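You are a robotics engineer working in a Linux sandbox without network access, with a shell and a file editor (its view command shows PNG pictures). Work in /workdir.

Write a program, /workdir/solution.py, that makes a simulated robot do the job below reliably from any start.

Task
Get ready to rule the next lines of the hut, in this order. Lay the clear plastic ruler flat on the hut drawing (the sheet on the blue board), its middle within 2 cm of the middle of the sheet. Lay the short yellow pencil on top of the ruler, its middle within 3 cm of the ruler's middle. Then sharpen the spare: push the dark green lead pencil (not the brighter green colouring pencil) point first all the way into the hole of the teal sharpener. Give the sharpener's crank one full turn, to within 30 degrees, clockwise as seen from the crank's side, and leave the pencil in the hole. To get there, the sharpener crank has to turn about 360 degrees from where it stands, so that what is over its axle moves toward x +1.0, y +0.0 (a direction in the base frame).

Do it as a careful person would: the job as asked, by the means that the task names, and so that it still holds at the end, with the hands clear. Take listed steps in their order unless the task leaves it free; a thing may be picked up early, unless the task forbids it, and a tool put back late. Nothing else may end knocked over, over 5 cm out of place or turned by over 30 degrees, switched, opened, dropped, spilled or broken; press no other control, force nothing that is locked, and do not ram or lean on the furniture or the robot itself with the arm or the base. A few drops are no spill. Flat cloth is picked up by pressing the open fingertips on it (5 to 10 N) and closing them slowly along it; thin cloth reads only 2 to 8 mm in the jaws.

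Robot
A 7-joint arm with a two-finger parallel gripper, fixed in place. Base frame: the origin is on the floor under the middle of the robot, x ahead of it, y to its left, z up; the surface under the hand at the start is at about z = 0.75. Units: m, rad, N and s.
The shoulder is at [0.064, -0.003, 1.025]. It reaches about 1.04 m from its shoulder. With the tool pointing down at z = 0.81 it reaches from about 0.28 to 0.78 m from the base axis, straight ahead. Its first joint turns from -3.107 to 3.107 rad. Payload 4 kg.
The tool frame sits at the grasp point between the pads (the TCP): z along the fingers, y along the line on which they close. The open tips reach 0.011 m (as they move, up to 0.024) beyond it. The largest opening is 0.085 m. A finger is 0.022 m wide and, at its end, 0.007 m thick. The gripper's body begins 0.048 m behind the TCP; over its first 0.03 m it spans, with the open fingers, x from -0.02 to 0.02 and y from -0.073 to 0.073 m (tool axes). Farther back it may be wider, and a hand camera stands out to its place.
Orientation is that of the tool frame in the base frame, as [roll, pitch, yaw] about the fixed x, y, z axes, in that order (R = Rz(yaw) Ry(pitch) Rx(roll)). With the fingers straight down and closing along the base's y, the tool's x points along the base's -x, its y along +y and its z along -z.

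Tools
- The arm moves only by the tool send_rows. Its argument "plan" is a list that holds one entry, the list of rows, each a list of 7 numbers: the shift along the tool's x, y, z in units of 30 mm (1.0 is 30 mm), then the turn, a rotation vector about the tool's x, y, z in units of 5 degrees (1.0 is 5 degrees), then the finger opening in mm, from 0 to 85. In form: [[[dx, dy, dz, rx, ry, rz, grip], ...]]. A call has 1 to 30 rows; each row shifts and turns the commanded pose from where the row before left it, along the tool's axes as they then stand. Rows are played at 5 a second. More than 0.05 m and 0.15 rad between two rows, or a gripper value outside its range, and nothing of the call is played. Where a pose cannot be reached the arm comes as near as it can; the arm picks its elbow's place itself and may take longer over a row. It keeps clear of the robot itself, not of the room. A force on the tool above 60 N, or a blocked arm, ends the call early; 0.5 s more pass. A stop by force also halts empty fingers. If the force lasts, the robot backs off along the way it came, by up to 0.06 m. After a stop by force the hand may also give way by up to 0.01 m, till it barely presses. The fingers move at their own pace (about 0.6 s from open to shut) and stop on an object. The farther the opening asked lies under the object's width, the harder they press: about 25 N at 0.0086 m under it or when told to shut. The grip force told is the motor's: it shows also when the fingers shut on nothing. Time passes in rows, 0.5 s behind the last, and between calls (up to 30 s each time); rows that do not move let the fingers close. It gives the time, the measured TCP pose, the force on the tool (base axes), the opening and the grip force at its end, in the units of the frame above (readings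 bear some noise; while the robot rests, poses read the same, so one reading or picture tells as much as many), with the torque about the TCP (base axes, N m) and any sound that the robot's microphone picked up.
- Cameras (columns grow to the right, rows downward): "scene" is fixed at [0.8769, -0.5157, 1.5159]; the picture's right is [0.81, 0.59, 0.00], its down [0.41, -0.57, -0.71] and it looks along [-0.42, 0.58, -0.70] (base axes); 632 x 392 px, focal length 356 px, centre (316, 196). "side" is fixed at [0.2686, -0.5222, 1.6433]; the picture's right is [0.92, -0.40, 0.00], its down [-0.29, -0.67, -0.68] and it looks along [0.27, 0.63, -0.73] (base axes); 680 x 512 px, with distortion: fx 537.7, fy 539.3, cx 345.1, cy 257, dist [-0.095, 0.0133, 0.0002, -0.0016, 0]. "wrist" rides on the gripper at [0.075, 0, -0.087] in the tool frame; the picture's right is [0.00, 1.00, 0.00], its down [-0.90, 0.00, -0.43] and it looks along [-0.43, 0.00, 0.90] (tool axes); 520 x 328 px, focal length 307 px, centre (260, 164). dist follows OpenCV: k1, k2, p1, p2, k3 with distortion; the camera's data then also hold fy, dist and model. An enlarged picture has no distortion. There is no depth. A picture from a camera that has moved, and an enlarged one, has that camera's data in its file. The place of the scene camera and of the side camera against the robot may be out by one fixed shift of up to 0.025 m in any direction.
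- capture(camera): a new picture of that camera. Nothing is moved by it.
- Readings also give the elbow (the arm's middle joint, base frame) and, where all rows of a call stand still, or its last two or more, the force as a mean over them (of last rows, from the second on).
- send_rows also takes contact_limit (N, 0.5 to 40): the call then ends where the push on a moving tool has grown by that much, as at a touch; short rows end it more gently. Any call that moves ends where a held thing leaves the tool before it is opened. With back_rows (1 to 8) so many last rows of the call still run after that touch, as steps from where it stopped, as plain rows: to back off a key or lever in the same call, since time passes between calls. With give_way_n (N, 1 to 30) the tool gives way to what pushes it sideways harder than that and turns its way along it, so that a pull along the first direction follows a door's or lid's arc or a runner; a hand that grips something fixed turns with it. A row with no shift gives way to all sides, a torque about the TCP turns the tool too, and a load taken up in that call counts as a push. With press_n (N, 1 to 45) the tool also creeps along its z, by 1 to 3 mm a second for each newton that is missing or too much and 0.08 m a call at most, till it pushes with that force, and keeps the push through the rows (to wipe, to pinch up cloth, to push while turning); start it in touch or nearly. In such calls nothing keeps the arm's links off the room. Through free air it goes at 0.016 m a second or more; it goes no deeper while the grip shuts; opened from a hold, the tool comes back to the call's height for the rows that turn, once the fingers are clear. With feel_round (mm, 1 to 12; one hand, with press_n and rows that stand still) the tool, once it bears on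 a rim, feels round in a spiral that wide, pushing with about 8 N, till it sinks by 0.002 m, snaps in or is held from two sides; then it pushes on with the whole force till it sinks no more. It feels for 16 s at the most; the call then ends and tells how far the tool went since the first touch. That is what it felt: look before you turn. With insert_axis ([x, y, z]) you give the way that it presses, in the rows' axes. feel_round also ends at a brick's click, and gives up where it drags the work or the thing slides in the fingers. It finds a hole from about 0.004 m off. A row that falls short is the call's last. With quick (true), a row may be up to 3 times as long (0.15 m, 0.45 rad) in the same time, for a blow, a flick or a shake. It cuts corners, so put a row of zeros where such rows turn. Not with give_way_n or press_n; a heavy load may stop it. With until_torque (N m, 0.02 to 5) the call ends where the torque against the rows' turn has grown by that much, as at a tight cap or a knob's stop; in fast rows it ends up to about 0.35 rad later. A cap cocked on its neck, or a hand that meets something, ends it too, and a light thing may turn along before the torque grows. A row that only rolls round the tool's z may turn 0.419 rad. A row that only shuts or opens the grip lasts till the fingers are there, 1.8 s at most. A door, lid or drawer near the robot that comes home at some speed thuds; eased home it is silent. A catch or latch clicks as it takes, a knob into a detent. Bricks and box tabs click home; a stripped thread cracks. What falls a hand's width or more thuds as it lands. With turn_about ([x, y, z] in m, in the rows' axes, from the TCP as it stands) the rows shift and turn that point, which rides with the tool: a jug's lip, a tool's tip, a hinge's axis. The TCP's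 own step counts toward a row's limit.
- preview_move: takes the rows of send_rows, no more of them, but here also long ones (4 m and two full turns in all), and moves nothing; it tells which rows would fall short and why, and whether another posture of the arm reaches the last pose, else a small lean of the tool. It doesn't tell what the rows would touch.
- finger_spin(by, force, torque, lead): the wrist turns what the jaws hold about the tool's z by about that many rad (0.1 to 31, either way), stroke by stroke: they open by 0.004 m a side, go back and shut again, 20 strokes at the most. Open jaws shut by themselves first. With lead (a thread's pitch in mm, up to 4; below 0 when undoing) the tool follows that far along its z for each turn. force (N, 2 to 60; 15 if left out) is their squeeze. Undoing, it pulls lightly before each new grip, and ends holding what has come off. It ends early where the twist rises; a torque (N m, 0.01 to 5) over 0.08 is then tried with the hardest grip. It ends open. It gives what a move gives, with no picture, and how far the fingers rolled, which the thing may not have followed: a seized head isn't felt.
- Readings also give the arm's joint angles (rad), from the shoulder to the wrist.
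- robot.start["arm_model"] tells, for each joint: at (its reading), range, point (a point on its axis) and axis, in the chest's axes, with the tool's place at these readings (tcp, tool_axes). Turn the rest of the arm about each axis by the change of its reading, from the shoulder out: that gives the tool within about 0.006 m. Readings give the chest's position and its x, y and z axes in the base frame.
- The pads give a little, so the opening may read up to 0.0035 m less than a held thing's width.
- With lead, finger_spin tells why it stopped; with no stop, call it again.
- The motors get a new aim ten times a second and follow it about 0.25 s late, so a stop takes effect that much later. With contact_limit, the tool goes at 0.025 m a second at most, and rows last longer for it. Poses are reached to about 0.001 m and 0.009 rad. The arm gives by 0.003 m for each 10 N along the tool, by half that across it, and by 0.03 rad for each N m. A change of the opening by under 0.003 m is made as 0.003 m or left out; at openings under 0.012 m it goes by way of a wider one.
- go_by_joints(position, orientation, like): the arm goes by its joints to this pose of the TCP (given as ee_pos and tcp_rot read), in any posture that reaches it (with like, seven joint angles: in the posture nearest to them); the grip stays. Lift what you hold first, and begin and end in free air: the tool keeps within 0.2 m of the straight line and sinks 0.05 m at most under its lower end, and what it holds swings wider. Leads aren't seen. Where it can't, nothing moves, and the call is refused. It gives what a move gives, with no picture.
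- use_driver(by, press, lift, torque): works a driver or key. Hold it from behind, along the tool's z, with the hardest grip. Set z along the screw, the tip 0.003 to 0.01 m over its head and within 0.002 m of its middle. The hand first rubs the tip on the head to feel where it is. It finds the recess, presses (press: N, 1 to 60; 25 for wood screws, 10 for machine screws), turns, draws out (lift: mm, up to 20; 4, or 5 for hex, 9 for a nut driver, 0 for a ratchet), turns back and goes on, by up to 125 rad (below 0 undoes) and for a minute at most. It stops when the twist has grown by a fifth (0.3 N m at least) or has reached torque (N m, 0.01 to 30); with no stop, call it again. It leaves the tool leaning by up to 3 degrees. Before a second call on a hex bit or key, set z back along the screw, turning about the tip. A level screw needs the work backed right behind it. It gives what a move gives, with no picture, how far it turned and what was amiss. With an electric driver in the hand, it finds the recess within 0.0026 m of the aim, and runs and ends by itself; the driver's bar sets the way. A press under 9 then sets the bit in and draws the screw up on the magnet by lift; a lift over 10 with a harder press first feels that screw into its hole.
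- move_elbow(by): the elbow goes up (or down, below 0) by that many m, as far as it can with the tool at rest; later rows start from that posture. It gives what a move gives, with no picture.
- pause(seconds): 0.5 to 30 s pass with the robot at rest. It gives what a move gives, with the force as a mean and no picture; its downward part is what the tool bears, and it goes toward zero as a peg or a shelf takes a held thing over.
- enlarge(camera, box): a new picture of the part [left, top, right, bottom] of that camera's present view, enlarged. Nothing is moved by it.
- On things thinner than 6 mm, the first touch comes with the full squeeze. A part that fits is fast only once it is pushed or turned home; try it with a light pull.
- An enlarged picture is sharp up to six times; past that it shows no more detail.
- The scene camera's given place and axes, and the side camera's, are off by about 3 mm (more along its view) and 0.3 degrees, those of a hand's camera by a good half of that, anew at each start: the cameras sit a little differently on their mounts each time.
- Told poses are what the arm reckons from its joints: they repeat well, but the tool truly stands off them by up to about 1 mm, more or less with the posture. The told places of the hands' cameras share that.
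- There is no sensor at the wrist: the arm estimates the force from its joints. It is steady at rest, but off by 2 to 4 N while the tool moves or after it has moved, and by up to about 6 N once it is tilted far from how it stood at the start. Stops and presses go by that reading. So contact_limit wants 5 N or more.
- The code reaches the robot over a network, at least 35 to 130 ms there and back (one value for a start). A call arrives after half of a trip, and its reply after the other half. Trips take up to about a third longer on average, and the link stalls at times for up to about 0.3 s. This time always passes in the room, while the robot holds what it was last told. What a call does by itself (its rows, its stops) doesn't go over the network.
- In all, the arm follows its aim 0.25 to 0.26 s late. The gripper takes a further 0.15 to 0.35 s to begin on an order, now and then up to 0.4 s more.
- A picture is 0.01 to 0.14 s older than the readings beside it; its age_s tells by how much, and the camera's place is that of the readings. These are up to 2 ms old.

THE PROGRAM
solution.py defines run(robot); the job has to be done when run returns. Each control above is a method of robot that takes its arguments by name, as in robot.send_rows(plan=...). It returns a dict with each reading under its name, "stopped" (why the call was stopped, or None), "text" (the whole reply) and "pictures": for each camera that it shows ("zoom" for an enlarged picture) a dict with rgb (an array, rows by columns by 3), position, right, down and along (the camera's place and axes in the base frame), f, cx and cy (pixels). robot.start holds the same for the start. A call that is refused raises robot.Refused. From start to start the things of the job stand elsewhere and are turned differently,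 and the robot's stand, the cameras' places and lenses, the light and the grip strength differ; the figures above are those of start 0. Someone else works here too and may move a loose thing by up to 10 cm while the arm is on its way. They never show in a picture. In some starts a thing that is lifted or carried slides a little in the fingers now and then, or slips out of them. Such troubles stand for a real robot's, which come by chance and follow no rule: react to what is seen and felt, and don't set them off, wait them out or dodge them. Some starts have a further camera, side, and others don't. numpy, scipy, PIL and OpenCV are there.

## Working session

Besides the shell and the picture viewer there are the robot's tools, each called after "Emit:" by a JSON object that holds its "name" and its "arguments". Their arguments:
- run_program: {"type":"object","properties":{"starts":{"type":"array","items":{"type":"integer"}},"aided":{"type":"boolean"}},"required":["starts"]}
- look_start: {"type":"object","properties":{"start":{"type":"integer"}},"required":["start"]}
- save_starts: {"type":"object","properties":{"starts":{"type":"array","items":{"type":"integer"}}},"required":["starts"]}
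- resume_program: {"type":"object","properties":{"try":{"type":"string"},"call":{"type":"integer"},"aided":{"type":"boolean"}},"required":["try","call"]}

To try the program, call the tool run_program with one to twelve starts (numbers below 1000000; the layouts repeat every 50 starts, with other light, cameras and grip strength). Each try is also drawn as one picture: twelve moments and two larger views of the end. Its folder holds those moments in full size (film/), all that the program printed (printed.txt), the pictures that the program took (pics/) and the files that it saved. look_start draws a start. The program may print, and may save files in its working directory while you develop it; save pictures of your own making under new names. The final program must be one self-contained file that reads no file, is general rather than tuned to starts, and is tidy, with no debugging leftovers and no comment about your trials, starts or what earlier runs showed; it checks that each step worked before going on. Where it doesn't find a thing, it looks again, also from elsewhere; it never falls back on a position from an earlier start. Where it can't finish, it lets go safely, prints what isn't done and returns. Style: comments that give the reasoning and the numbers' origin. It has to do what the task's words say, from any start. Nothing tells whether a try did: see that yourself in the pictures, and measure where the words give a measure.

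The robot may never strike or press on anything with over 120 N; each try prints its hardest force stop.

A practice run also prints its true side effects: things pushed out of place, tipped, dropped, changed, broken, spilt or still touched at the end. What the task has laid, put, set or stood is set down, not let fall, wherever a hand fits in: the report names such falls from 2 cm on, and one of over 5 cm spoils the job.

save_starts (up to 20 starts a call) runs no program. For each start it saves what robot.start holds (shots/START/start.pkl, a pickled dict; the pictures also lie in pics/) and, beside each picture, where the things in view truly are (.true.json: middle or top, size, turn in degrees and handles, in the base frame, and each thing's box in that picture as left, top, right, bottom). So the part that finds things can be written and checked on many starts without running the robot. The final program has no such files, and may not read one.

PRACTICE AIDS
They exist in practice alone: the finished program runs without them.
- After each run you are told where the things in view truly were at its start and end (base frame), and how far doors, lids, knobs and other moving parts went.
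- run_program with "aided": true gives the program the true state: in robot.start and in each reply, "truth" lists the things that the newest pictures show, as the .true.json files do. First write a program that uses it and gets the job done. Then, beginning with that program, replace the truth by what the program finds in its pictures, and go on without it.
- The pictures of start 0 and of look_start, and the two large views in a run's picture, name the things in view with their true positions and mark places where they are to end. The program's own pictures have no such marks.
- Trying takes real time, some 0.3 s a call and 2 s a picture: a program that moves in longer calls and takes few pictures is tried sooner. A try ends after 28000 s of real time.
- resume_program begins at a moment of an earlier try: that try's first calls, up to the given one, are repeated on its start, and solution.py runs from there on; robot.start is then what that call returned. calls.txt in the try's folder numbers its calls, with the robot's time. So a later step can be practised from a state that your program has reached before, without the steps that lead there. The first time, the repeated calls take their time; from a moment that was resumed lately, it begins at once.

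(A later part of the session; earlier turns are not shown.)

```bash
cd /workdir; ls; wc -l src/*; cat mk.sh; cat src/a_head.py src/b_see.py
```

```text
__pycache__
br.py
dev
grid.py
last.sh
lay.py
lg.sh
mk.sh
mont.py
pics
pin.py
runs
seg.sh
shots
solution.py
src
src_bak_022
start0
summ.py
tri.py
  158 src/a_head.py
  189 src/b_see.py
  163 src/c_see2.py
  109 src/d_sharp.py
  141 src/e_arm.py
  605 src/f_job.py
   64 src/z_spy.py
 1429 total
#!/bin/bash
cd /workdir; cat src/[a-z]_*.py > solution.py; python -m py_compile solution.py && wc -l solution.py
"""Lay the ruler on the drawing and the yellow pencil on it, then sharpen the green pencil.

Everything is found with the wrist camera. Each step is a loop of looking, acting and looking
again, so a thing that was moved or has slipped is simply found and taken anew.
Lengths are in metres and angles in radians, in the base frame unless said otherwise.
"""
from collections import namedtuple
from itertools import combinations, product

import cv2
import numpy as np
from numpy import radians
from numpy.linalg import norm
from scipy.optimize import least_squares
from scipy.spatial.transform import Rotation

UP = np.array([0.0, 0.0, 1.0])

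# Heights and sizes of the things, measured in pictures and by touch. Heights only guide the
# eye and the approach: the last millimetres are always felt.
DESK_Z = 0.75
SHEET_Z = DESK_Z + 0.013  # board, pad and paper
SHEET_HALF = np.array([0.297, 0.210]) / 2  # A4
RULER_HALF = np.array([0.156, 0.028]) / 2
RULER_THICK = 0.002
PENCIL_RADIUS = 0.0035  # hexagonal, 7 mm over the flats
GREEN_LENGTH = 0.150
GREEN_PAINT = 0.134  # the rest is the bare point
YELLOW_PAINT = 0.078  # with the pale base of its point
HOLE_Z = DESK_Z + 0.074
HOLE_DEPTH = 0.049  # from the metal disc on the sharpener's front
CRANK_RADIUS = 0.035
CRANK_ARM_BACK = 0.092  # behind that disc
HANDLE_BACK = 0.112  # where the fingers take the handle, clear of the crank's arm
HANDLE_WIDTH = 0.0137

# The arm, from its description and its arm_model.
SHOULDER = np.array([0.06, 0.0, 1.025])
UPPER_ARM, FOREARM, WRIST_TO_TCP = 0.4208, 0.3143, 0.3095
PAD_HALF = 0.011  # half a finger's width
OPEN = 0.085
CAMERA = np.array([0.075, 0.0, -0.087])  # in tool axes
WHOLE_FRAME = (0, 0, 520, 328)
ABOVE_FINGERS = (92, 0, 428, 212)  # the part of the frame that open fingers leave free
ABOVE_FINGERS_SLANT = radians(-15)  # its middle ray, against the fingers' direction

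# The tool's pose. heading: where the camera's side points; tilt: fingers leaning that way.
Pose = namedtuple("Pose", "at heading tilt")
# A thing as seen. doubt is at most 1 where it was seen whole and looks as it should.
Sighting = namedtuple("Sighting", "middle heading doubt")


class Trouble(Exception):
    """A step cannot go on as planned."""


# ---------------------------------------------------------------------------- geometry

def along(angle):
    return np.array([np.cos(angle), np.sin(angle), 0.0])


def axes(heading):
    """Rows: ahead, to the left, up."""
    return np.array([along(heading), along(heading + np.pi / 2), UP])


def bearing(vector):
    return np.arctan2(vector[1], vector[0])


def wrap(angle, period=2 * np.pi):
    return (angle + period / 2) % period - period / 2


def at_height(point, z):
    return np.array([point[0], point[1], z])


def apart(a, b):
    """Distance as seen from above."""
    return norm((a - b)[:2])


def offset_from(thing, points):
    """Points in a thing's own level axes: along it and across it."""
    return ((points - thing.middle) @ axes(thing.heading).T)[..., :2]


def covers(thing, half, points):
    return np.all(np.abs(offset_from(thing, points)) < half, axis=-1)


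def tip_length(opening):
    """How far the fingertips reach beyond the TCP: they swing forward as they close."""
    return np.interp(opening, [0.008, 0.028, 0.04, 0.06, OPEN],
                     [0.024, 0.0233, 0.0219, 0.0186, 0.0107])


def attitude(heading, tilt):
    """The tool's axes as columns."""
    cos, sin = np.cos(tilt), np.sin(tilt)
    return axes(heading).T @ np.array([[cos, 0, sin], [0, -1, 0], [sin, 0, -cos]])


def raised(pose, by):
    return pose._replace(at=pose.at + by * UP)


def shoulder_to_wrist(pose):
    return pose.at - WRIST_TO_TCP * attitude(pose.heading, pose.tilt)[:, 2] - SHOULDER


def plain_posture(pose):
    """Turn, shoulder, elbow, wrist bend and roll that reach a pose with the elbow upward."""
    wrist = shoulder_to_wrist(pose)
    span = np.clip(norm(wrist), 0.2, UPPER_ARM + FOREARM - 1e-6)
    elbow = np.arccos((span**2 - UPPER_ARM**2 - FOREARM**2) / (2 * UPPER_ARM * FOREARM))
    shoulder = (np.arctan2(norm(wrist[:2]), wrist[2])
                - np.arctan2(FOREARM * np.sin(elbow), UPPER_ARM + FOREARM * np.cos(elbow)))
    turn = bearing(wrist)
    forearm = np.sin(shoulder + elbow) * along(turn) + np.cos(shoulder + elbow) * UP
    bend = np.arccos(forearm @ attitude(pose.heading, pose.tilt)[:, 2])
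    return turn, shoulder, elbow, bend, wrap(pose.heading - turn)


def in_reach(*poses):
    """Whether the joints stay a little inside their ranges (elbow 0.04 to 2.53, bend 2.04,
    roll 3.05) and the upper arm leans forward: upright, it leaves the elbow free to swing."""
    for pose in poses:
        _, shoulder, elbow, bend, roll = plain_posture(pose)
        if not (shoulder > 0.08 and 0.36 < elbow < 2.48 and bend < 1.95 and abs(roll) < 2.85):
            return False
    return True


def tips_at(point, heading, tilt, opening):
    """The pose with the fingertips' middle over a point and their lowest edge at its height."""
    fingers = attitude(heading, tilt)[:, 2]
    return Pose(point - tip_length(opening) * fingers + PAD_HALF * abs(np.sin(tilt)) * UP,
                heading, tilt)


def camera_at(point, heading, tilt):
    return Pose(point - attitude(heading, tilt) @ CAMERA, heading, tilt)


def tilts(wish, low=-40, high=60):
    """Tilts in steps of 2 degrees, those nearest to the wished one (in degrees) first."""
    return radians(sorted(range(low, high + 1, 2), key=lambda tilt: abs(tilt - wish)))


def first(options, what):
    for option in options:
        return option
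    raise Trouble(f"{what} is out of reach")


# ---------------------------------------------------------------------------- pictures

class Picture:
    """A wrist picture with its projection and a mask of what the fingers leave clear."""

    def __init__(self, data, tcp, turn, opening, camera_error):
        self.rgb = np.asarray(data["rgb"], np.float32)
        self.turn = turn
        self.eye = np.array(data["position"], float) + turn @ camera_error
        lens = np.array([[data["f"], 0, data["cx"] - 0.5],
                         [0, data["f"], data["cy"] - 0.5], [0, 0, 1]])
        self.matrix = lens @ np.array([data["right"], data["down"], data["along"]])
        # In logarithms, contrasts are the same at any exposure; the 8 calms grain in the dark.
        self.log = np.log(self.rgb + 8)
        self.smooth = cv2.GaussianBlur(self.log, (0, 0), 0.7)
        self.clear = np.ones(self.log.shape[:2], np.uint8)
        gap, tip = opening / 2, tip_length(opening)
        pad = product((-0.013, 0.013), (gap, gap + 0.013), (tip + 0.001, tip - 0.04))
        knuckle = product((-0.021, 0.021), (gap + 0.004, gap + 0.055), (tip - 0.037, -0.055))
        for corners, side in product((list(pad), list(knuckle)), (1, -1)):
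            self.fill(self.clear, tcp + (np.array(corners) * [1, side, 1]) @ turn.T, 0)

    def project(self, points):
        rays = (points - self.eye) @ self.matrix.T
        return rays[..., :2] / rays[..., 2:]

    def locate(self, pixels, z):
        rays = np.c_[pixels, np.ones(len(pixels))] @ np.linalg.inv(self.matrix).T
        return self.eye + rays * (z - self.eye[2]) / rays[:, 2:]

    def fill(self, mask, points, value):
        """Paint the outline of a convex body into a mask."""
        outline = cv2.convexHull(self.project(points).round().astype(np.int32))
        cv2.fillConvexPoly(mask, outline, value)

    def colour(self, points):
        """Median logarithmic colour at these places, or NaN where none of them is in view."""
        u, v = self.project(points).round().astype(int).T
        rows, columns = self.clear.shape
        inside = (u >= 0) & (u < columns) & (v >= 0) & (v < rows)
        u, v = u[inside], v[inside]
        seen = self.smooth[v, u][self.clear[v, u] > 0]
        return np.median(seen, axis=0) if len(seen) else np.full(3, np.nan)

    def plan(self, z):
        """All that the picture shows of the level plane at height z."""
        rows, columns = self.clear.shape
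        heading = bearing(self.turn[:, 0])
        corners = self.locate(list(product((0, columns), (0, rows))), z) @ axes(heading).T
        low, high = corners.min(axis=0), corners.max(axis=0)
        return Plan(self, self.smooth, (low + high) / 2 @ axes(heading), heading,
                    np.minimum(high - low, 1.2)[:2] / 2, 0.001)


class Plan:
    """A picture redrawn as seen from straight above; columns count along the heading."""

    def __init__(self, picture, image, middle, heading, half, step):
        count = np.round(np.array(half) / step).astype(int)
        self.steps = step * axes(heading)[:2]
        self.origin = middle - count @ self.steps
        warp = picture.matrix @ np.vstack([self.steps, self.origin - picture.eye]).T
        size = tuple(int(n) for n in 2 * count + 1)
        self.log = cv2.warpPerspective(image, warp, size, borderMode=cv2.BORDER_REPLICATE,
                                       flags=cv2.INTER_LINEAR | cv2.WARP_INVERSE_MAP)
        self.clear = cv2.warpPerspective(picture.clear, warp, size,
                                         flags=cv2.INTER_NEAREST | cv2.WARP_INVERSE_MAP)

    def place(self, pixels):
        return self.origin + pixels @ self.steps

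    def points(self, mask):
        return self.place(np.argwhere(mask & (self.clear > 0))[:, ::-1])

    def patches(self, mask, least):
        """The connected parts of a mask with at least so many pixels, as masks."""
        count, labels, stats, _ = cv2.connectedComponentsWithStats(
            (mask & (self.clear > 0)).astype(np.uint8))
        return [labels == k for k in range(1, count) if stats[k, cv2.CC_STAT_AREA] >= least]


def disc(size):
    return cv2.getStructuringElement(cv2.MORPH_ELLIPSE, (size, size))


def narrow(image, size):
    """By how much things narrower than size (pixels) rise over what is round them."""
    return cv2.morphologyEx(image, cv2.MORPH_TOPHAT, disc(size))


def measure_stick(points):
    """Middle, heading, length and mean width of a long patch of millimetre pixels."""
    heading = bearing(np.linalg.eigh(np.cov(points[:, :2].T))[1][:, 1])
    ahead, across = offset_from(Sighting(points.mean(axis=0), heading, 0), points).T
    low, high = np.percentile(ahead, [0.5, 99.5])
    length = high - low + 0.0015
    middle = points.mean(axis=0) + (low + high) / 2 * along(heading)
    return middle, heading, length, np.sqrt(12) * across.std()


def strip(middle, heading, start, end, across=0.0):
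    """A row of points along a heading."""
    return middle + np.array([[a, across, 0] for a in np.linspace(start, end, 15)]) @ axes(heading)


def by_doubt(sightings):
    return sorted(sightings, key=lambda sighting: sighting.doubt)


# ---------------------------------------------------------------------------- pencils

def green_paint(log):
    """High on green; low on teal and blue, where blue is as strong as green."""
    red, green, blue = np.moveaxis(log, -1, 0)
    return np.minimum(green - red, 3 * (green - blue))


def yellow_paint(log):
    """High on yellow, also where the dark desk makes the camera overexpose it to white."""
    return log[..., 1] - 0.5 * log[..., 2]


def painted_sticks(picture, z, paint, least):
    """Middle, heading, length and width of each pencil-thin patch of a paint."""
    plan = picture.plan(z)
    ridge = narrow(paint(plan.log), 15)
    # A third of the nearby peak keeps the ruler's ticks and the desk's grain off a pencil.
    mask = ridge > np.maximum(least, cv2.dilate(ridge, disc(21)) / 3)
    # Closing bridges the lettering on a pencil; opening cuts off thin lines that touch it.
    mask = cv2.morphologyEx(mask.astype(np.uint8), cv2.MORPH_CLOSE, disc(5))
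    mask = cv2.morphologyEx(mask, cv2.MORPH_OPEN, disc(3)) > 0
    sticks = (measure_stick(plan.points(patch)) for patch in plan.patches(mask, 120))
    return [stick for stick in sticks if stick[2] > 0.025 and 0.004 < stick[3] < 0.013]


def stick_doubt(picture, stick, painted):
    """A pencil is 8 mm wide, shows both its ends, and lies on nearly grey ground: desk or
    paper, with ratios of 1.6 between colours at most, against 1.9 or more in the trays."""
    middle, heading, length, width = stick
    ground = [picture.colour(strip(middle, heading, -length / 2, length / 2, across))
              for across in (-0.016, -0.01, 0.01, 0.016)]
    beyond = [picture.colour(strip(middle, way, length / 2 + 0.005, length / 2 + 0.007))
              for way in (heading, heading + np.pi)]
    return max(abs(length - painted) / 0.011, abs(width - 0.008) / 0.003,
               np.nan_to_num(np.ptp(ground, axis=1)).max() / 0.6,
               1.2 if np.isnan(beyond).any() else 0)


def yellow_pencils(picture, z):
    found = []
    for stick in painted_sticks(picture, z, yellow_paint, 0.13):
        middle, heading, length, _ = stick
        # The top may glare white, so any one of the three upper facets will do.
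        red, green, blue = np.transpose(
            [picture.colour(strip(middle, heading, -0.3 * length, 0.3 * length, across))
             for across in (-0.003, 0, 0.003)])
        if np.any((green - blue - np.abs(red - green) > 0.04) & (green > np.log(110))):
            found.append(Sighting(middle, heading, stick_doubt(picture, stick, YELLOW_PAINT)))
    return found


def bare_wood(picture, end, heading):
    """How much the place just beyond a pencil's paint looks like a point: light, and unlike
    the ground beside it. Either sign alone fails where the pencil overhangs the pale floor."""
    tip, left, right = (picture.colour(strip(end, heading, 0.002, 0.007, across))
                        for across in (0, 0.008, -0.008))
    return tip[0] + 2 * min(np.abs(tip - left).max(), np.abs(tip - right).max())


def green_pencils(picture, z):
    """The heading is that of the point."""
    found = []
    for stick in painted_sticks(picture, z, green_paint, 0.2):
        middle, heading, length, _ = stick
        red, green, blue = picture.colour(strip(middle, heading, -0.3 * length, 0.3 * length))
        # Green over blue is about 1.3 on the lead pencil and 2 on the colouring pencil.
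        if not (green > red and 0 < green - blue < np.log(1.65)):
            continue
        ahead, behind = (bare_wood(picture, middle + length / 2 * along(way), way)
                         for way in (heading, heading + np.pi))
        if behind > ahead:
            heading += np.pi
        doubt = max(stick_doubt(picture, stick, GREEN_PAINT),
                    0 if abs(ahead - behind) > 0.4 else 1.5)
        point = middle + (length / 2 + GREEN_LENGTH - GREEN_PAINT) * along(heading)
        found.append(Sighting(point - GREEN_LENGTH / 2 * along(heading), heading, doubt))
    return found
```

```bash
cd /workdir; cat src/c_see2.py src/d_sharp.py src/e_arm.py
```

```text
# ---------------------------------------------------------------------------- ruler

def light_bars(picture):
    """Short bright lines on the desk: the clear ruler's ends catch the light."""
    plan = picture.plan(DESK_Z + RULER_THICK / 2)
    grey = plan.log.mean(axis=2)
    ridge = narrow(grey, 9)
    found = []
    for patch in plan.patches(ridge > np.maximum(0.15, cv2.dilate(ridge, disc(9)) / 3), 30):
        middle, heading, length, width = measure_stick(plan.points(patch))
        if 0.017 < length < 0.038 and width < 0.007:
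            bar, left, right = (picture.colour(strip(middle, heading, -0.01, 0.01, across))
                                for across in (0, 0.008, -0.008))
            doubt = (abs(length - 2 * RULER_HALF[1]) / 0.008 + np.abs(left - right).max() / 0.3
                     + np.ptp(bar) / 0.5)
            if doubt < 3:
                found.append(Sighting(middle, heading + np.pi / 2, doubt))
    return found


def ruler_hints(pictures):
    """Where to look for the ruler: between two bars that face each other, else at one."""
    bars = [bar for picture in pictures for bar in light_bars(picture)]
    hints = [bar._replace(doubt=3 + bar.doubt) for bar in bars]
    for a, b in combinations(bars, 2):
        way = bearing(b.middle - a.middle)
        askew = max(abs(wrap(bar.heading - way, np.pi)) for bar in (a, b))
        if abs(apart(a.middle, b.middle) - 2 * RULER_HALF[0]) < 0.012 and askew < radians(10):
            hints.append(Sighting((a.middle + b.middle) / 2, way, 1 + (a.doubt + b.doubt) / 4))
    return hints


def rolled(image, rows, columns=0):
    return np.roll(image, (-rows, -columns), (0, 1))


def rims(log, clear, step):
    """How much a rim along the rows stands out from the ground beyond it, for a clear body
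    above it and for one below. Opaque things don't count: they differ from their ground."""
    def pixels(length):
        return max(1, round(length / step))

    run, fine, aside = pixels(0.02) | 1, pixels(0.0008), pixels(0.0055)
    colour = cv2.blur(log, (run, 1))
    grey = cv2.transform(colour, np.full((1, 3), 1 / 3))
    before, after = rolled(grey, -fine), rolled(grey, fine)
    sharp = np.abs(after - before) + np.abs(after + before - 2 * grey)
    sharp = np.log(cv2.blur(sharp, (1, 2 * fine + 1)) + 0.006)  # 0.006: the grain's share
    ground = cv2.blur(sharp, (1, pixels(0.003) | 1))
    unlike = np.maximum.reduce(cv2.split(cv2.absdiff(rolled(colour, aside), rolled(colour, -aside))))
    weight = np.clip(2 - unlike / 0.2, 0, 1) * cv2.erode(
        clear, np.ones((2 * aside + 3, run), np.uint8), borderValue=0)
    return [weight * np.clip(sharp - rolled(ground, way * aside), -1, 3) for way in (1, -1)]


def match_ruler(picture, near, reach, headings, step):
    """The best fit of the ruler's outline within reach of a point: score, middle, heading."""
    best = (-np.inf,)
    for heading in headings:
        plan = Plan(picture, picture.log, near, heading, RULER_HALF + 0.016 + reach, step)
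        long, wide = np.round((RULER_HALF - [0.001, 0.0005]) / step).astype(int)
        sides = [rolled(cv2.blur(np.minimum(rim, 1.5), (round(0.135 / step) | 1, 1)), way * wide)
                 for rim, way in zip(rims(plan.log, plan.clear, step), (1, -1))]
        ends = [rolled(rim.T, 0, way * long) for rim, way in
                zip(rims(cv2.transpose(plan.log), cv2.transpose(plan.clear), step), (1, -1))]
        # The weaker side counts most, since any long line makes one side.
        score = 3 * np.minimum(*sides) + (sum(sides) + sum(ends)) / 2
        border = np.round((RULER_HALF + 0.016) / step).astype(int)
        score = score[border[1]:-border[1], border[0]:-border[0]]
        pixel = np.unravel_index(score.argmax(), score.shape)[::-1]
        if score.max() > best[0]:
            best = score.max(), plan.place(border + pixel), heading
    return best


def fit_ruler(picture, near, reach, heading=0.0, spread=np.pi / 2):
    """Search coarsely, then finely. A ruler in full view scores 7 to 9, bare ground under 4."""
    coarse = heading + np.arange(-spread, spread + 1e-6, radians(2.5))
    _, near, heading = match_ruler(picture, near, reach, coarse, 0.001)
    fine = heading + radians(np.arange(-2, 2.1, 0.5))
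    score, middle, heading = match_ruler(picture, near, 0.004, fine, 0.0005)
    return Sighting(middle, heading, 5 / max(score, 1))


def far_end_shows(picture, ruler):
    """Whether a light bar lies across the ruler's far end, to within about 6 mm."""
    end = ruler.middle + RULER_HALF[0] * along(ruler.heading)
    plan = Plan(picture, picture.smooth, end, ruler.heading, (0.016, 0.012), 0.0005)
    ridge = narrow(plan.log.mean(axis=2), 19)[:, 20:-20]
    return np.percentile(ridge.max(axis=1), 15) > 0.15


def sides_show(picture, ruler):
    """Whether the ruler's sides, of which a low look shows a part, fit best where expected."""
    score, middle, _ = match_ruler(picture, ruler.middle, 0.025, [ruler.heading], 0.0005)
    return score > 1.2 and abs(offset_from(ruler, middle)[1]) < 0.004


# ---------------------------------------------------------------------------- sheet and desk

def drawing_sheets(picture):
    """White patches with the blue board showing beside them; a blank sheet lies apart from it."""
    plan = picture.plan(SHEET_Z)
    red, green, blue = cv2.split(plan.log)
    board = (blue - red > 0.45) & (blue - green > 0.25) & (plan.clear > 0)
    pale = plan.log.min(axis=2)
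    white = (pale > np.percentile(pale[plan.clear > 0], 95) - 0.6).astype(np.uint8)
    white = cv2.morphologyEx(cv2.morphologyEx(white, cv2.MORPH_CLOSE, disc(3)),
                             cv2.MORPH_OPEN, disc(15))
    found = []
    for patch in plan.patches(white > 0, 8000):
        fringe = np.count_nonzero(board & (cv2.dilate(patch.astype(np.uint8), disc(29)) > 0))
        (x, y), sides, turn = cv2.minAreaRect(plan.points(patch)[:, :2].astype(np.float32) * 1000)
        misfit = np.abs(np.sort(sides)[::-1] / 1000 - 2 * SHEET_HALF).max()
        if fringe > 100:
            heading = radians(turn if sides[0] > sides[1] else turn + 90)
            found.append(Sighting(np.array([x / 1000, y / 1000, SHEET_Z]), heading,
                                  max(misfit / 0.012, 600 / fringe)))
    return found


def desk_edge(pictures):
    """The desk's near edge: the longest line near the robot with pale floor before dark wood.
    The middle is its point nearest to the base, and the heading leads onto the desk."""
    points, ways, eyes = [], [], []
    for picture in pictures:
        plan = picture.plan(DESK_Z)
        grey = cv2.GaussianBlur(np.exp(plan.log.mean(axis=2)), (0, 0), 1.5)
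        dx, dy = cv2.Sobel(grey, cv2.CV_32F, 1, 0), cv2.Sobel(grey, cv2.CV_32F, 0, 1)
        steep = np.hypot(dx, dy)
        mask = (steep > 0.7 * grey) & (steep > 0.9 * cv2.dilate(steep, disc(5))) & (plan.clear > 0)
        points.append(plan.points(mask))
        ways.append(-(np.c_[dx[mask], dy[mask]] / steep[mask, None]) @ axes(bearing(plan.steps[0]))[:2])
        eyes.append(np.tile(picture.eye, (len(points[-1]), 1)))
    points, ways, eyes = np.vstack(points), np.vstack(ways), np.vstack(eyes)
    best = (0,)
    for heading in radians(np.arange(-90, 90, 0.5)):
        facing = ways @ along(heading) > np.cos(radians(12))
        votes, bins = np.histogram(points[facing] @ along(heading), 70, (0.12, 0.47))
        votes = votes[1:] + votes[:-1]
        if votes.max() > best[0]:
            best = votes.max(), heading, bins[votes.argmax() + 1], facing
    if best[0] < 300:
        return None
    _, heading, distance, facing = best
    on_line = facing & (np.abs(points @ along(heading) - distance) < 0.008)
    # From over the floor the desk's side shows, and its lower edge would be taken for the top.
    from_above = on_line & (eyes @ along(heading) > distance)
    chosen = points[from_above if from_above.sum() > 200 else on_line, :2].astype(np.float32)
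    dx, dy, x, y = cv2.fitLine(chosen * 1000, cv2.DIST_HUBER, 0, 0.01, 0.01).ravel()
    heading += wrap(np.arctan2(dy, dx) + np.pi / 2 - heading, np.pi)
    distance = np.array([x, y, 0]) / 1000 @ along(heading)
    return Sighting(at_height(distance * along(heading), DESK_Z), heading, 0)


def outlines(picture):
    """Points on the outlines of whatever lies on the desk; its grain is fainter than this."""
    plan = picture.plan(DESK_Z + PENCIL_RADIUS)
    steps = cv2.morphologyEx(cv2.GaussianBlur(plan.log, (0, 0), 1), cv2.MORPH_GRADIENT, disc(3))
    whole = cv2.erode(plan.clear, disc(25)) > 0  # well away from the fingers' own outline
    return plan.points((steps.max(axis=2) > 0.2) & whole)


# ---------------------------------------------------------------------------- sharpener

def ring(back, radius):
    angles = radians(np.arange(0, 360, 5))
    return np.c_[np.full(72, -back), radius * np.cos(angles), radius * np.sin(angles)]


# Hulls in the sharpener's axes (x out of the hole, from the middle of the metal disc), sized
# from its outline in pictures: a drum with 3 mm chamfers on a box, and the disc itself.
SHARPENER_BODY = np.vstack([
    ring(0.0056, 0.0306), ring(0.0086, 0.0336), ring(0.0765, 0.0336), ring(0.0795, 0.0306),
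    list(product((-0.0078, -0.0773), (-0.0337, 0.0337), [DESK_Z - HOLE_Z]))])
SHARPENER_DISC = np.vstack([ring(0, 0.0197), ring(0.0014, 0.0208)])
SHARPENER_MIDDLE_BACK = 0.043
COMPASS = np.array([along(angle)[:2] for angle in radians(np.arange(0, 360, 7.5))]).T


def teal(picture):
    """The limit goes with the body's own hue, so no colour cast turns pale things teal."""
    red, green, blue = cv2.split(cv2.GaussianBlur(picture.rgb, (0, 0), 0.7))
    level = green + blue + 30
    hue = (np.minimum(green, blue) - red) / level * (np.abs(green - blue) < 0.12 * level)
    mask = hue > max(0.3 * np.percentile(hue, 97), 0.04)
    return cv2.morphologyEx(mask.astype(np.uint8), cv2.MORPH_OPEN, np.ones((3, 3), np.uint8))


def teal_things(picture):
    """Teal patches; from above, the sharpener covers about 60 square centimetres."""
    plan = picture.plan(HOLE_Z - 0.01)
    red, green, blue = cv2.split(plan.log)
    found = []
    for patch in plan.patches((np.minimum(green, blue) - red > 0.3)
                              & (np.abs(green - blue) < 0.2), 1000):
        whole = plan.clear[cv2.dilate(patch.astype(np.uint8), disc(7)) > 0].all()
        doubt = abs(np.log(patch.sum() / 6000)) / 0.5 + (0 if whole else 1)
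        found.append(Sighting(plan.points(patch).mean(axis=0), 0.0, doubt))
    return found


def extent(pixels):
    """How far a shape reaches in 48 directions: this ignores notches and glare within it."""
    return (pixels @ COMPASS).max(axis=0)


def teal_extents(picture):
    """The extents of the largest teal patch and of the holes in it."""
    contours, links = cv2.findContours(teal(picture), cv2.RETR_CCOMP, cv2.CHAIN_APPROX_NONE)
    if not contours:
        raise Trouble("the sharpener is not in the picture")
    areas = [cv2.contourArea(contour) for contour in contours]
    body = int(np.argmax(areas))
    holes = [extent(contour[:, 0]) for contour, link, area in zip(contours, links[0], areas)
             if link[3] == body and area > 500]
    return extent(contours[body][:, 0]), holes


def fit_sharpener(pictures, middle, heading):
    """Fit the hulls to the pictures. Views from opposite sides disagree by twice the error in
    the camera's given place, so that error is fitted too. Returns the disc and the error."""
    seen = [teal_extents(picture) for picture in pictures]
    start = at_height(middle + SHARPENER_MIDDLE_BACK * along(heading), HOLE_Z)

    def unpack(x):
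        return start + np.r_[x[:2], 0] / 1000, heading + radians(x[2]), x[3:] / 1000

    def misses(x):
        place, way, error = unpack(x)
        parts = [x[3:]]  # the mount is out by 2 mm or so: hold the error near that
        for picture, (body, holes) in zip(pictures, seen):
            origin = place - picture.turn @ error
            parts.append(extent(picture.project(origin + SHARPENER_BODY @ axes(way))) - body)
            if (picture.eye - start) @ along(heading) > 0.05:
                rim = extent(picture.project(origin + SHARPENER_DISC @ axes(way)))
                parts.append(min([rim - hole for hole in holes] + [np.full(48, 30.0)], key=norm))
        return np.concatenate(parts)

    fit = least_squares(misses, np.zeros(6), loss="soft_l1", max_nfev=60)
    place, way, error = unpack(fit.x)
    worst = np.median(np.abs(fit.fun[3:]).reshape(-1, 48), axis=1).max()
    return Sighting(place, way, worst / 2.5), error  # a good fit misses by about a pixel


def crank_point(sharpener, angle, back, radius=CRANK_RADIUS):
    """The angle counts from hanging straight down, clockwise as seen from the crank's side:
    looking along the heading, that takes the lowest point to the left first."""
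    offset = [-back, radius * np.sin(angle), -radius * np.cos(angle)]
    return sharpener.middle + offset @ axes(sharpener.heading)


def crank_angle(picture, sharpener):
    """The angle at which the crank's metal arm and black handle hide the teal body."""
    body = np.zeros_like(picture.clear)
    picture.fill(body, sharpener.middle + SHARPENER_BODY @ axes(sharpener.heading), 1)
    body = cv2.erode(body, disc(9)) & picture.clear
    hidden = body & (1 - teal(picture))
    turned = axes(sharpener.heading)

    def overlap(angle):
        crank = np.zeros_like(body)
        hub, elbow = (crank_point(sharpener, angle, CRANK_ARM_BACK, r) for r in (0, CRANK_RADIUS))
        end = crank_point(sharpener, angle, HANDLE_BACK + 0.015)
        for ends, radius in (((hub, elbow), 0.005), ((elbow, end), HANDLE_WIDTH / 2)):
            picture.fill(crank, np.vstack([at + ring(0, radius) @ turned for at in ends]), 1)
        crank &= body
        return 2 * np.count_nonzero(crank & hidden) - np.count_nonzero(crank)

    return max(radians(np.arange(-180, 180, 3)), key=overlap)


# ---------------------------------------------------------------------------- arm

class Arm:
    """Moves to poses in the base frame. Every call starts from the measured pose, so the small
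    errors of rows, which are relative, don't add up."""

    def __init__(self, robot):
        self.robot = robot
        self.camera_error = np.zeros(3)
        self.held_width = None
        self.read(robot.start)
        self.grip = min(self.opening, OPEN)

    def read(self, reply):
        self.at = np.array(reply["ee_pos"], float)
        self.turn = Rotation.from_euler("xyz", reply["tcp_rot"]).as_matrix()
        self.opening = reply["width"]
        self.roll = reply["joint angles"][6]
        heading = bearing(self.turn[:, 1]) + np.pi / 2
        fingers = self.turn[:, 2]
        self.pose = Pose(self.at, heading, np.arctan2(fingers @ along(heading), -fingers[2]))

    def picture(self, box=ABOVE_FINGERS):
        data = self.robot.enlarge(camera="wrist", box=list(box))["pictures"]["zoom"]
        return Picture(data, self.at, self.turn, self.opening, self.camera_error)

    def path(self, goal, step, swing=False):
        """Poses on the way to a goal. The hand never rolls through its stop. With swing, the
        wrist goes round the shoulder, which keeps it in reach where a straight line would not."""
        start = self.pose
        here, there = shoulder_to_wrist(start), shoulder_to_wrist(goal)
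        sweep = wrap(bearing(there) - bearing(here))
        roll = self.roll + wrap(start.heading - bearing(here) - self.roll)
        spin = sweep + wrap(goal.heading - bearing(there)) - roll
        lean = goal.tilt - start.tilt

        def between(share):
            pose = Pose(start.at + share * (goal.at - start.at),
                        start.heading + share * spin, start.tilt + share * lean)
            if not swing:
                return pose
            wrist = shoulder_to_wrist(pose)
            span = norm(here) + share * (norm(there) - norm(here))
            radius = np.sqrt(max(span**2 - wrist[2]**2, min(norm(here[:2]), norm(there[:2]))**2))
            return pose._replace(at=pose.at - at_height(wrist, 0)
                                 + radius * along(bearing(here) + share * sweep))

        trial = np.array([between(share).at for share in np.linspace(0, 1, 41)])
        # A row may turn 0.15 rad; 3.2 rad for each metre of step keeps slow moves slow in both.
        count = max(40 * norm(np.diff(trial, axis=0), axis=1).max() / step,
                    np.hypot(spin, lean) / np.clip(3.2 * step, 0.06, 0.128))
        return [between(share) for share in np.linspace(0, 1, int(count) + 2)[1:]]

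    def play(self, poses, **options):
        """Run through the poses; tell whether the hand got to the last one unstopped."""
        for index in range(0, len(poses), 30):
            at, turn, rows = self.at, self.turn, []
            for pose in poses[index:index + 30]:
                following = attitude(pose.heading, pose.tilt)
                twist = Rotation.from_matrix(turn.T @ following).as_rotvec()
                rows.append(np.r_[turn.T @ (pose.at - at) / 0.03, twist / radians(5),
                                  1000 * self.grip].tolist())
                at, turn = pose.at, following
            reply = self.robot.send_rows(plan=[rows], **options)
            self.read(reply)
            if self.held_width and self.opening < self.held_width - 0.003:
                self.held_width = None
                raise Trouble("it slipped out of the fingers")
            if reply["stopped"] or norm(self.at - at) > 0.008:
                return False
        return True

    def move(self, goal, step=0.02, within=0.004, swing=False):
        for _ in range(4):
            before = self.at
            self.play(self.path(goal, step, swing))
            miss = norm(self.at - goal.at)
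            if miss < within or norm(self.at - before) < 0.0003:
                break
        if miss > max(within, 0.005):
            raise Trouble("the arm cannot get where it should")

    def fly(self, goal):
        """A long move of the empty hand through free air."""
        try:
            self.move(goal, 0.04, swing=True)
        except Trouble:
            self.straighten(goal)
            self.move(goal)

    def straighten(self, goal):
        """Go by the joints, which sets upright an elbow that has wandered to the side."""
        turn, shoulder, elbow, bend, roll = plain_posture(goal)
        angles = Rotation.from_matrix(attitude(goal.heading, goal.tilt)).as_euler("xyz")
        like = np.array([turn, shoulder, 0, elbow, 0, bend, roll])
        self.read(self.robot.go_by_joints(position=goal.at.tolist(), orientation=angles.tolist(),
                                          like=like.tolist()))

    def rise(self, by, step=0.02):
        self.play(self.path(raised(self.pose, by), step))

    def feel(self, goal, beyond, force=5):
        """Creep to where a touch is expected and a little beyond; tell how far short of that
        place it came. The force is an estimate and stops the hand in free air now and then,
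        so an early stop only counts when another try gets no farther."""
        way = (goal.at - self.at) / norm(goal.at - self.at)
        limit = goal._replace(at=goal.at + beyond * way)
        for _ in range(4):
            before = self.at
            self.play(self.path(limit, 0.002), contact_limit=force)
            short = (goal.at - self.at) @ way
            if short < 0.001 or norm(self.at - before) < 0.001:
                break
        return short

    def stay(self, opening, rows=1, **options):
        """Keep the hand still and set the fingers."""
        self.grip = opening
        self.read(self.robot.send_rows(plan=[[[0.0] * 6 + [1000 * opening]] * rows], **options))

    def grasp(self, width, opening=0.0):
        """Close on a thing of this width; the pads give, so it may read 3.5 mm less."""
        self.stay(opening)
        if not max(width - 0.004, opening + 0.0012) < self.opening < width + 0.003:
            raise Trouble("the fingers did not get hold of it")
        self.held_width = self.opening

    def release(self):
        """Open by 4 mm a side, too little to reach a neighbour, and lift off gently."""
        self.held_width = None
        self.stay(min(self.opening + 0.008, OPEN))
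        self.rise(0.025, 0.007)

    def set_down(self, goal):
        """Lower the held thing till it or the fingertips touch, ease off and let go."""
        self.move(raised(goal, 0.008), 0.008, within=0.001)
        self.feel(goal, 0.005)
        self.rise(0.001)
        self.release()
```

```bash
cd /workdir; sed -n 1,330p src/f_job.py
```

```text
# ---------------------------------------------------------------------------- the ruler's way

RULER_GRIP_BACK = 0.064  # from its middle: the whole pad just fits on the end
RULER_OPENING = 0.044
CELL = 0.004


def edge_depths(skew):
    """How far inside the desk's edge the ruler's middle may lie for a grip on its overhang:
    the open fingers must pass the edge with 7 mm to spare, and the ruler must not tip."""
    most = ((RULER_GRIP_BACK - PAD_HALF) * np.cos(skew)
            - (RULER_OPENING / 2 + 0.007) * abs(np.sin(skew)) - 0.007)
    return max(most - 0.028, 0.012), most


def short_way(sheet):
    """The heading of the sheet's short sides, away from the arm."""
    outward = bearing(sheet.middle - SHOULDER)
    return outward + wrap(sheet.heading + np.pi / 2 - outward, np.pi)


def lay_heading(sheet):
    """Straight across the sheet, or as near to that as lets the hand reach its middle."""
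    for heading in np.linspace(short_way(sheet), bearing(sheet.middle - SHOULDER), 5):
        if in_reach(tips_at(sheet.middle + 0.025 * UP, heading, radians(25), 0.008)):
            break
    return heading


def ruler_poses(ruler, sheet, back=RULER_GRIP_BACK, deepest=0.0, slope=0.0):
    """Poses to take the ruler so far behind its middle and to lay it on the sheet, or None.
    Their tilts differ by the slope at which it lies, so that it arrives level."""
    spot, heading = ruler.middle - back * along(ruler.heading), lay_heading(sheet)
    if norm(spot[:2]) < 0.3:  # the robot's stand reaches nearly to the desk's edge
        return None
    for tilt in tilts(4, -16, 32):
        # All of the pads' width goes below the ruler; with less, it droops about its grip.
        z = max(DESK_Z - 0.004 - 0.016 * abs(np.sin(tilt)), deepest)
        take = tips_at(at_height(spot, z), ruler.heading, tilt + slope, 2 * RULER_HALF[1])
        lay = tips_at(sheet.middle - back * along(heading), heading, tilt, 2 * RULER_HALF[1])
        if in_reach(take, raised(take, 0.06), lay, raised(lay, 0.03)):
            return take, lay
    return None


def poses_off_board(ruler, sheet):
    """The same for a ruler that fell onto the board or leans on something. The fingers go down
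    to the desk beside the paper, as near to the ruler's middle as they can: on the paper they
    would only ruck it up. None if less than 6 mm of the ruler's end can be had that way."""
    fingers = np.array(list(product((-PAD_HALF, PAD_HALF), np.linspace(-0.029, 0.029, 5), [0])))
    backs = [back for back in np.arange(0.016, RULER_HALF[0] + 0.006, 0.002)
             if not covers(sheet, SHEET_HALF + 0.002, ruler.middle
                           + (fingers - [back, 0, 0]) @ axes(ruler.heading)).any()]
    if not backs:
        return None
    # The board's edge is 5 mm inside the paper's. With its middle off it, the ruler leans.
    spine = strip(ruler.middle, ruler.heading, 0, RULER_HALF[0])
    borne = spine[covers(sheet, SHEET_HALF - 0.005, spine)]
    lever = apart(borne[0], ruler.middle) if len(borne) else 0
    slope = (SHEET_Z - DESK_Z) / (RULER_HALF[0] + lever) if lever else 0
    back = np.clip(RULER_GRIP_BACK, backs[0], backs[0] + 0.006)
    return ruler_poses(ruler, sheet, back, DESK_Z + 0.0005, slope)


def room_to_turn(ruler, edge, clutter):
    """Where the ruler's middle should go, within 4 cm, for it to sweep the least clutter as
    it turns square to the edge; and how much clutter that still is."""
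    def swept(place):
        return sum(covers(Sighting(ruler.middle + share * (place - ruler.middle),
                                   ruler.heading + share * (edge.heading - ruler.heading), 0),
                          RULER_HALF + 0.004, clutter).sum() for share in np.linspace(0, 1, 8))

    aside = (ruler.middle + 0.04 * along(angle) for angle in radians(range(0, 360, 45)))
    place = min([ruler.middle] + [at for at in aside if offset_from(edge, at)[0] > 0.05], key=swept)
    return place, swept(place)


def next_leg(ruler, edge, sheet, clutter):
    """Where to slide the ruler next on its way to a place at the edge where it can be taken.
    On a grid of places for its middle, the cost to go is spread out from those places."""
    skew = wrap(ruler.heading - edge.heading)
    least, most = edge_depths(skew)
    corner = np.array([(least + most) / 2, offset_from(edge, ruler.middle)[1] - 0.4])
    cells = np.moveaxis(np.mgrid[:110, :200], 0, -1)

    def place(cell):
        return at_height(edge.middle + (corner + CELL * cell) @ axes(edge.heading)[:2],
                         ruler.middle[2])

    # Distances from the clutter grown by the ruler's outline; 24 cells hold its overhang.
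    hits = np.round((offset_from(edge, clutter) - corner) / CELL).astype(int) + [24, 0]
    hits = hits[np.all((hits >= 0) & (hits < [134, 200]), axis=1)]
    taken, outline = np.zeros((134, 200), np.uint8), np.zeros((49, 49), np.uint8)
    taken[tuple(hits.T)] = 1
    corners = np.array(list(product((-1, 1), (-1, 1)))) * RULER_HALF @ axes(skew)[:2, :2]
    cv2.fillConvexPoly(outline, cv2.convexHull(
        np.round(corners[:, ::-1] / CELL + 24).astype(np.int32)), 1)
    room = CELL * cv2.distanceTransform(1 - cv2.dilate(taken, outline), cv2.DIST_L2, 5)[24:]
    toll = 1 + 20 * np.clip(1 - room / 0.024, 0, 1)**2 + 300 * (room == 0)

    takeable = np.array([ruler_poses(ruler._replace(middle=place(cell)), sheet) is not None
                         for cell in cells[0]], np.uint8)
    # The ruler won't follow exactly, so the place must do 16 mm to either side as well.
    takeable = cv2.erode(takeable[None], np.ones((1, 9), np.uint8))[0] > 0
    if not takeable.any():
        raise Trouble("no place on the desk's edge is in reach")
    to_go = np.full(toll.shape, 1e6)
    to_go[0, takeable] = 0.02 * toll[0, takeable]
    for _ in range(250):
        padded = np.pad(to_go, 1, constant_values=1e6)
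        for i, j in product(range(3), range(3)):
            stride = CELL * np.hypot(i - 1, j - 1)
            to_go = np.minimum(to_go, padded[i:i + 110, j:j + 200] + stride * toll)

    # The ruler creeps under the fingers, so legs are 12 cm at most; a short one must be the last.
    start = (offset_from(edge, ruler.middle) - corner) / CELL
    lengths = norm(cells - start, axis=-1) * CELL
    ends = cells[(lengths < 0.12) & ((lengths > 0.025) | ((cells[..., 0] == 0) & takeable))]
    lines = np.round(start + np.linspace(0, 1, 30)[:, None, None] * (ends - start)).astype(int)
    lines = np.clip(lines, 0, [109, 199])
    cost = toll[lines[..., 0], lines[..., 1]].mean(axis=0) * norm(ends - start, axis=1) * CELL
    return place(ends[np.argmin(0.9 * cost + to_go[tuple(ends.T)])])


# ---------------------------------------------------------------------------- the job

def survey_pose(radius, heading, tilt):
    """The camera 40 cm over the desk, which is still under the lamp's shade."""
    return camera_at(at_height(SHOULDER + radius * along(heading), DESK_Z + 0.4), heading, tilt)


class Job:
    """Each step's method looks first and returns True when the look shows the step done;
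    otherwise it does the next thing needed and is called again."""

    def __init__(self, robot):
        self.arm = Arm(robot)
        self.overview = []
        self.surveys = 0
        self.last = {}
        self.edge = self.sheet = self.sharpener = self.ruler = self.unconfirmed = None
        self.clutter = self.picture = None
        self.propped = False
        self.crank_start = None
        self.cranked = 0.0

    # ------------------------------------------------------------------------ looking

    def under_lamp(self, pose):
        """The lamp's shade hangs 45 cm over the sheet, where the wrist is when the hand is up."""
        wrist = SHOULDER + shoulder_to_wrist(pose)
        if self.sheet is None:
            return apart(wrist, SHOULDER) > 0.48
        return apart(wrist, self.sheet.middle) < 0.2

    def fly(self, goal):
        pose = self.arm.pose
        if self.sheet and self.under_lamp(pose) and pose.at[2] < DESK_Z + 0.12:
            back = along(bearing(SHOULDER - pose.at))
            self.arm.move(pose._replace(at=pose.at + 0.12 * back + 0.02 * UP), 0.03)
        self.arm.fly(goal)

    def look(self, point, distance, wish=15, heading=None, box=ABOVE_FINGERS):
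        """Picture a point from this far, with the hand's tilt as near to the wish as can be."""
        heading = bearing(point - SHOULDER) if heading is None else heading

        def poses():
            for nearer, tilt in product((0, 0.04, 0.08), tilts(wish)):
                slant = tilt + ABOVE_FINGERS_SLANT
                ray = np.sin(slant) * along(heading) - np.cos(slant) * UP
                pose = camera_at(point - (distance - nearer) * ray, heading, tilt)
                if in_reach(pose) and not self.under_lamp(pose):
                    yield pose

        self.arm.grip = OPEN if self.arm.at[2] > DESK_Z + 0.04 else self.arm.grip
        self.fly(first(poses(), "the view"))
        if self.arm.opening < OPEN - 0.003:
            self.arm.stay(OPEN)
        return self.arm.picture(box)

    def survey(self):
        """Two overlapping rings of pictures, 0.15 to 0.9 m from the shoulder. Each new survey
        is turned against the last, so that glare and the pictures' borders fall elsewhere."""
        shift = (0, 14, -8)[self.surveys % 3]
        self.surveys += 1
        self.arm.grip = OPEN
        way = 1 if bearing(self.arm.at - SHOULDER) < radians(15) else -1
        near = [(0.52, 10, angle, WHOLE_FRAME) for angle in range(-42, 79, 30)[::way]]
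        far = [(0.56, 37, angle, ABOVE_FINGERS) for angle in range(-52, 79, 26)[::-way]]
        self.overview = []
        for radius, tilt, angle, box in near + far:
            self.fly(survey_pose(radius, radians(angle + shift), radians(tilt)))
            self.overview.append(self.arm.picture(box))
        self.edge = desk_edge(self.overview) or self.edge
        self.clutter = np.vstack([outlines(picture) for picture in self.overview])

    def on_desk(self, sightings):
        return by_doubt(thing for thing in sightings
                        if offset_from(self.edge, thing.middle)[0] > -0.04
                        and apart(thing.middle, SHOULDER) < 1.0)

    def ground(self, point):
        """The point dropped onto the sheet or the desk, whichever lies under it."""
        on_sheet = self.sheet and covers(self.sheet, SHEET_HALF, point)
        return at_height(point, SHEET_Z if on_sheet else DESK_Z)

    def leads(self, name, hints):
        """Places to look for a thing: where it last was, round there, then all over the desk."""
        def likeliest(pictures):
            points = []
            for hint in self.on_desk(hints(pictures)):
                if all(apart(hint.middle, point) > 0.04 for point in points):
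                    points.append(hint.middle)
            return points[:4]

        if name in self.last:
            yield self.last[name]
            yield from likeliest([self.look(self.ground(self.last[name]), 0.42, box=WHOLE_FRAME)])
        else:
            yield from likeliest(self.overview)
        self.survey()
        yield from likeliest(self.overview)

    def find(self, name, detect, hints=None, distance=0.3, **view):
        """Follow the leads till a close look shows the whole thing, and return that sighting."""
        def in_each(pictures):
            return [thing for picture in pictures for thing in detect(picture, DESK_Z * UP)]

        for point in self.leads(name, hints or in_each):
            for _ in range(3):
                point = self.ground(point)
                try:
                    self.picture = self.look(point, distance, **view)
                except Trouble:
                    break
                seen = self.on_desk(detect(self.picture, point))
                if not seen:
                    break
                thing = seen[0]
                level = self.ground(thing.middle)[2] == point[2] or name == "sheet"
                if level and thing.doubt <= 1 and apart(thing.middle, point) < 0.045:
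                    self.last[name] = thing.middle
                    return thing
                if level and apart(thing.middle, point) < 0.015:
                    break
                point = thing.middle
        raise Trouble(f"the {name} is not to be seen")

    def find_sheet(self):
        return self.find("sheet", lambda picture, _: drawing_sheets(picture), distance=0.52, wish=50)

    def find_ruler(self):
        def detect(picture, point):
            fit = fit_ruler(picture, point + RULER_THICK / 2 * UP, 0.09)
            # Where it was laid, the pencil on it may hide half of one side.
            laid = self.ruler and apart(fit.middle, self.ruler.middle) < 0.008
            return [fit._replace(doubt=0.7 * fit.doubt) if laid else fit]

        def hints(pictures):
            # On paper its ends don't show as light bars, so the sheet is always worth a look.
            return ruler_hints(pictures) + [self.sheet._replace(doubt=2.5)]

        ruler = self.find("ruler", detect, hints)
        clutter = np.vstack([self.clutter, outlines(self.picture)])
        self.clutter = clutter[~covers(ruler, RULER_HALF + 0.008, clutter)]
        return ruler._replace(
            heading=self.edge.heading + wrap(ruler.heading - self.edge.heading, np.pi))

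    def find_pencil(self, name, pencils):
        return self.find(name, lambda picture, point: pencils(picture, point[2] + PENCIL_RADIUS))

    def confirm(self, thing, seen):
        """With the hand just over a thing: if a last look misses it, someone may have moved it
        meanwhile. If the look from above then finds it unmoved, glare hid it, and we go on."""
        again = self.unconfirmed and apart(self.unconfirmed.middle, thing.middle) < 0.004
        self.unconfirmed = None if seen or again else thing
        if self.unconfirmed:
            raise Trouble("it is no longer where it was")

    def get_bearings(self):
        self.arm.straighten(survey_pose(0.52, bearing(self.arm.at - SHOULDER), radians(10)))
        self.survey()
        if self.edge is None:
            raise Trouble("the desk's edge is not to be seen")
        self.sheet = self.find_sheet()
        return True

    def measure_sharpener(self):
        """From above, which gives its axis, and along that axis from both ends."""
        middle = self.find("sharpener", lambda picture, _: teal_things(picture), distance=0.34).middle
        pictures = [self.picture]
        axis = by_doubt(fit_sharpener(pictures, middle, heading)[0]
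                        for heading in radians(range(0, 180, 30)))[0].heading
        pictures += [self.look_at_end(middle, heading) for heading in (axis, axis + np.pi)]
        sharpener, error = min((fit_sharpener(pictures, middle, heading)
                                for heading in (axis, axis + np.pi)), key=lambda fit: fit[0].doubt)
        if sharpener.doubt > 1:
            raise Trouble("the sharpener's hole cannot be made out")
        self.sharpener = sharpener
        self.arm.camera_error = self.arm.camera_error + error
        return True

    def look_at_end(self, middle, heading):
        """The camera stands out along the heading and looks back at 40 degrees."""
        return self.look(at_height(middle, HOLE_Z - 0.02), 0.27, -25, heading)

    # ------------------------------------------------------------------------ ruler

    def lay_ruler(self):
        """The rounded fingertips ride over a 2 mm ruler on the bare desk. So it is slid till
        its end overhangs the desk's edge, where the whole pads can close on it."""
        ruler = self.find_ruler()
        propped, self.propped = self.propped, False
        spine = strip(ruler.middle, ruler.heading, -RULER_HALF[0], RULER_HALF[0])
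        if propped or covers(self.sheet, SHEET_HALF - 0.005, spine).any():
            self.sheet = self.find_sheet()
            if apart(ruler.middle, self.sheet.middle) < 0.022:  # 2 cm, and the error of sight
                self.ruler = ruler
                return True
            poses = poses_off_board(ruler, self.sheet)
            if poses is None:
                raise Trouble("the ruler fell where it cannot be taken")
            self.carry_ruler(ruler, *poses, slack=0.012)
            return False
        skew = ruler.heading - self.edge.heading
        poses = ruler_poses(ruler, self.sheet)
        if poses and offset_from(self.edge, ruler.middle)[0] < edge_depths(skew)[1]:
            self.carry_ruler(ruler, *poses, slack=0.002)
            return False
        clutter = self.obstacles()
```

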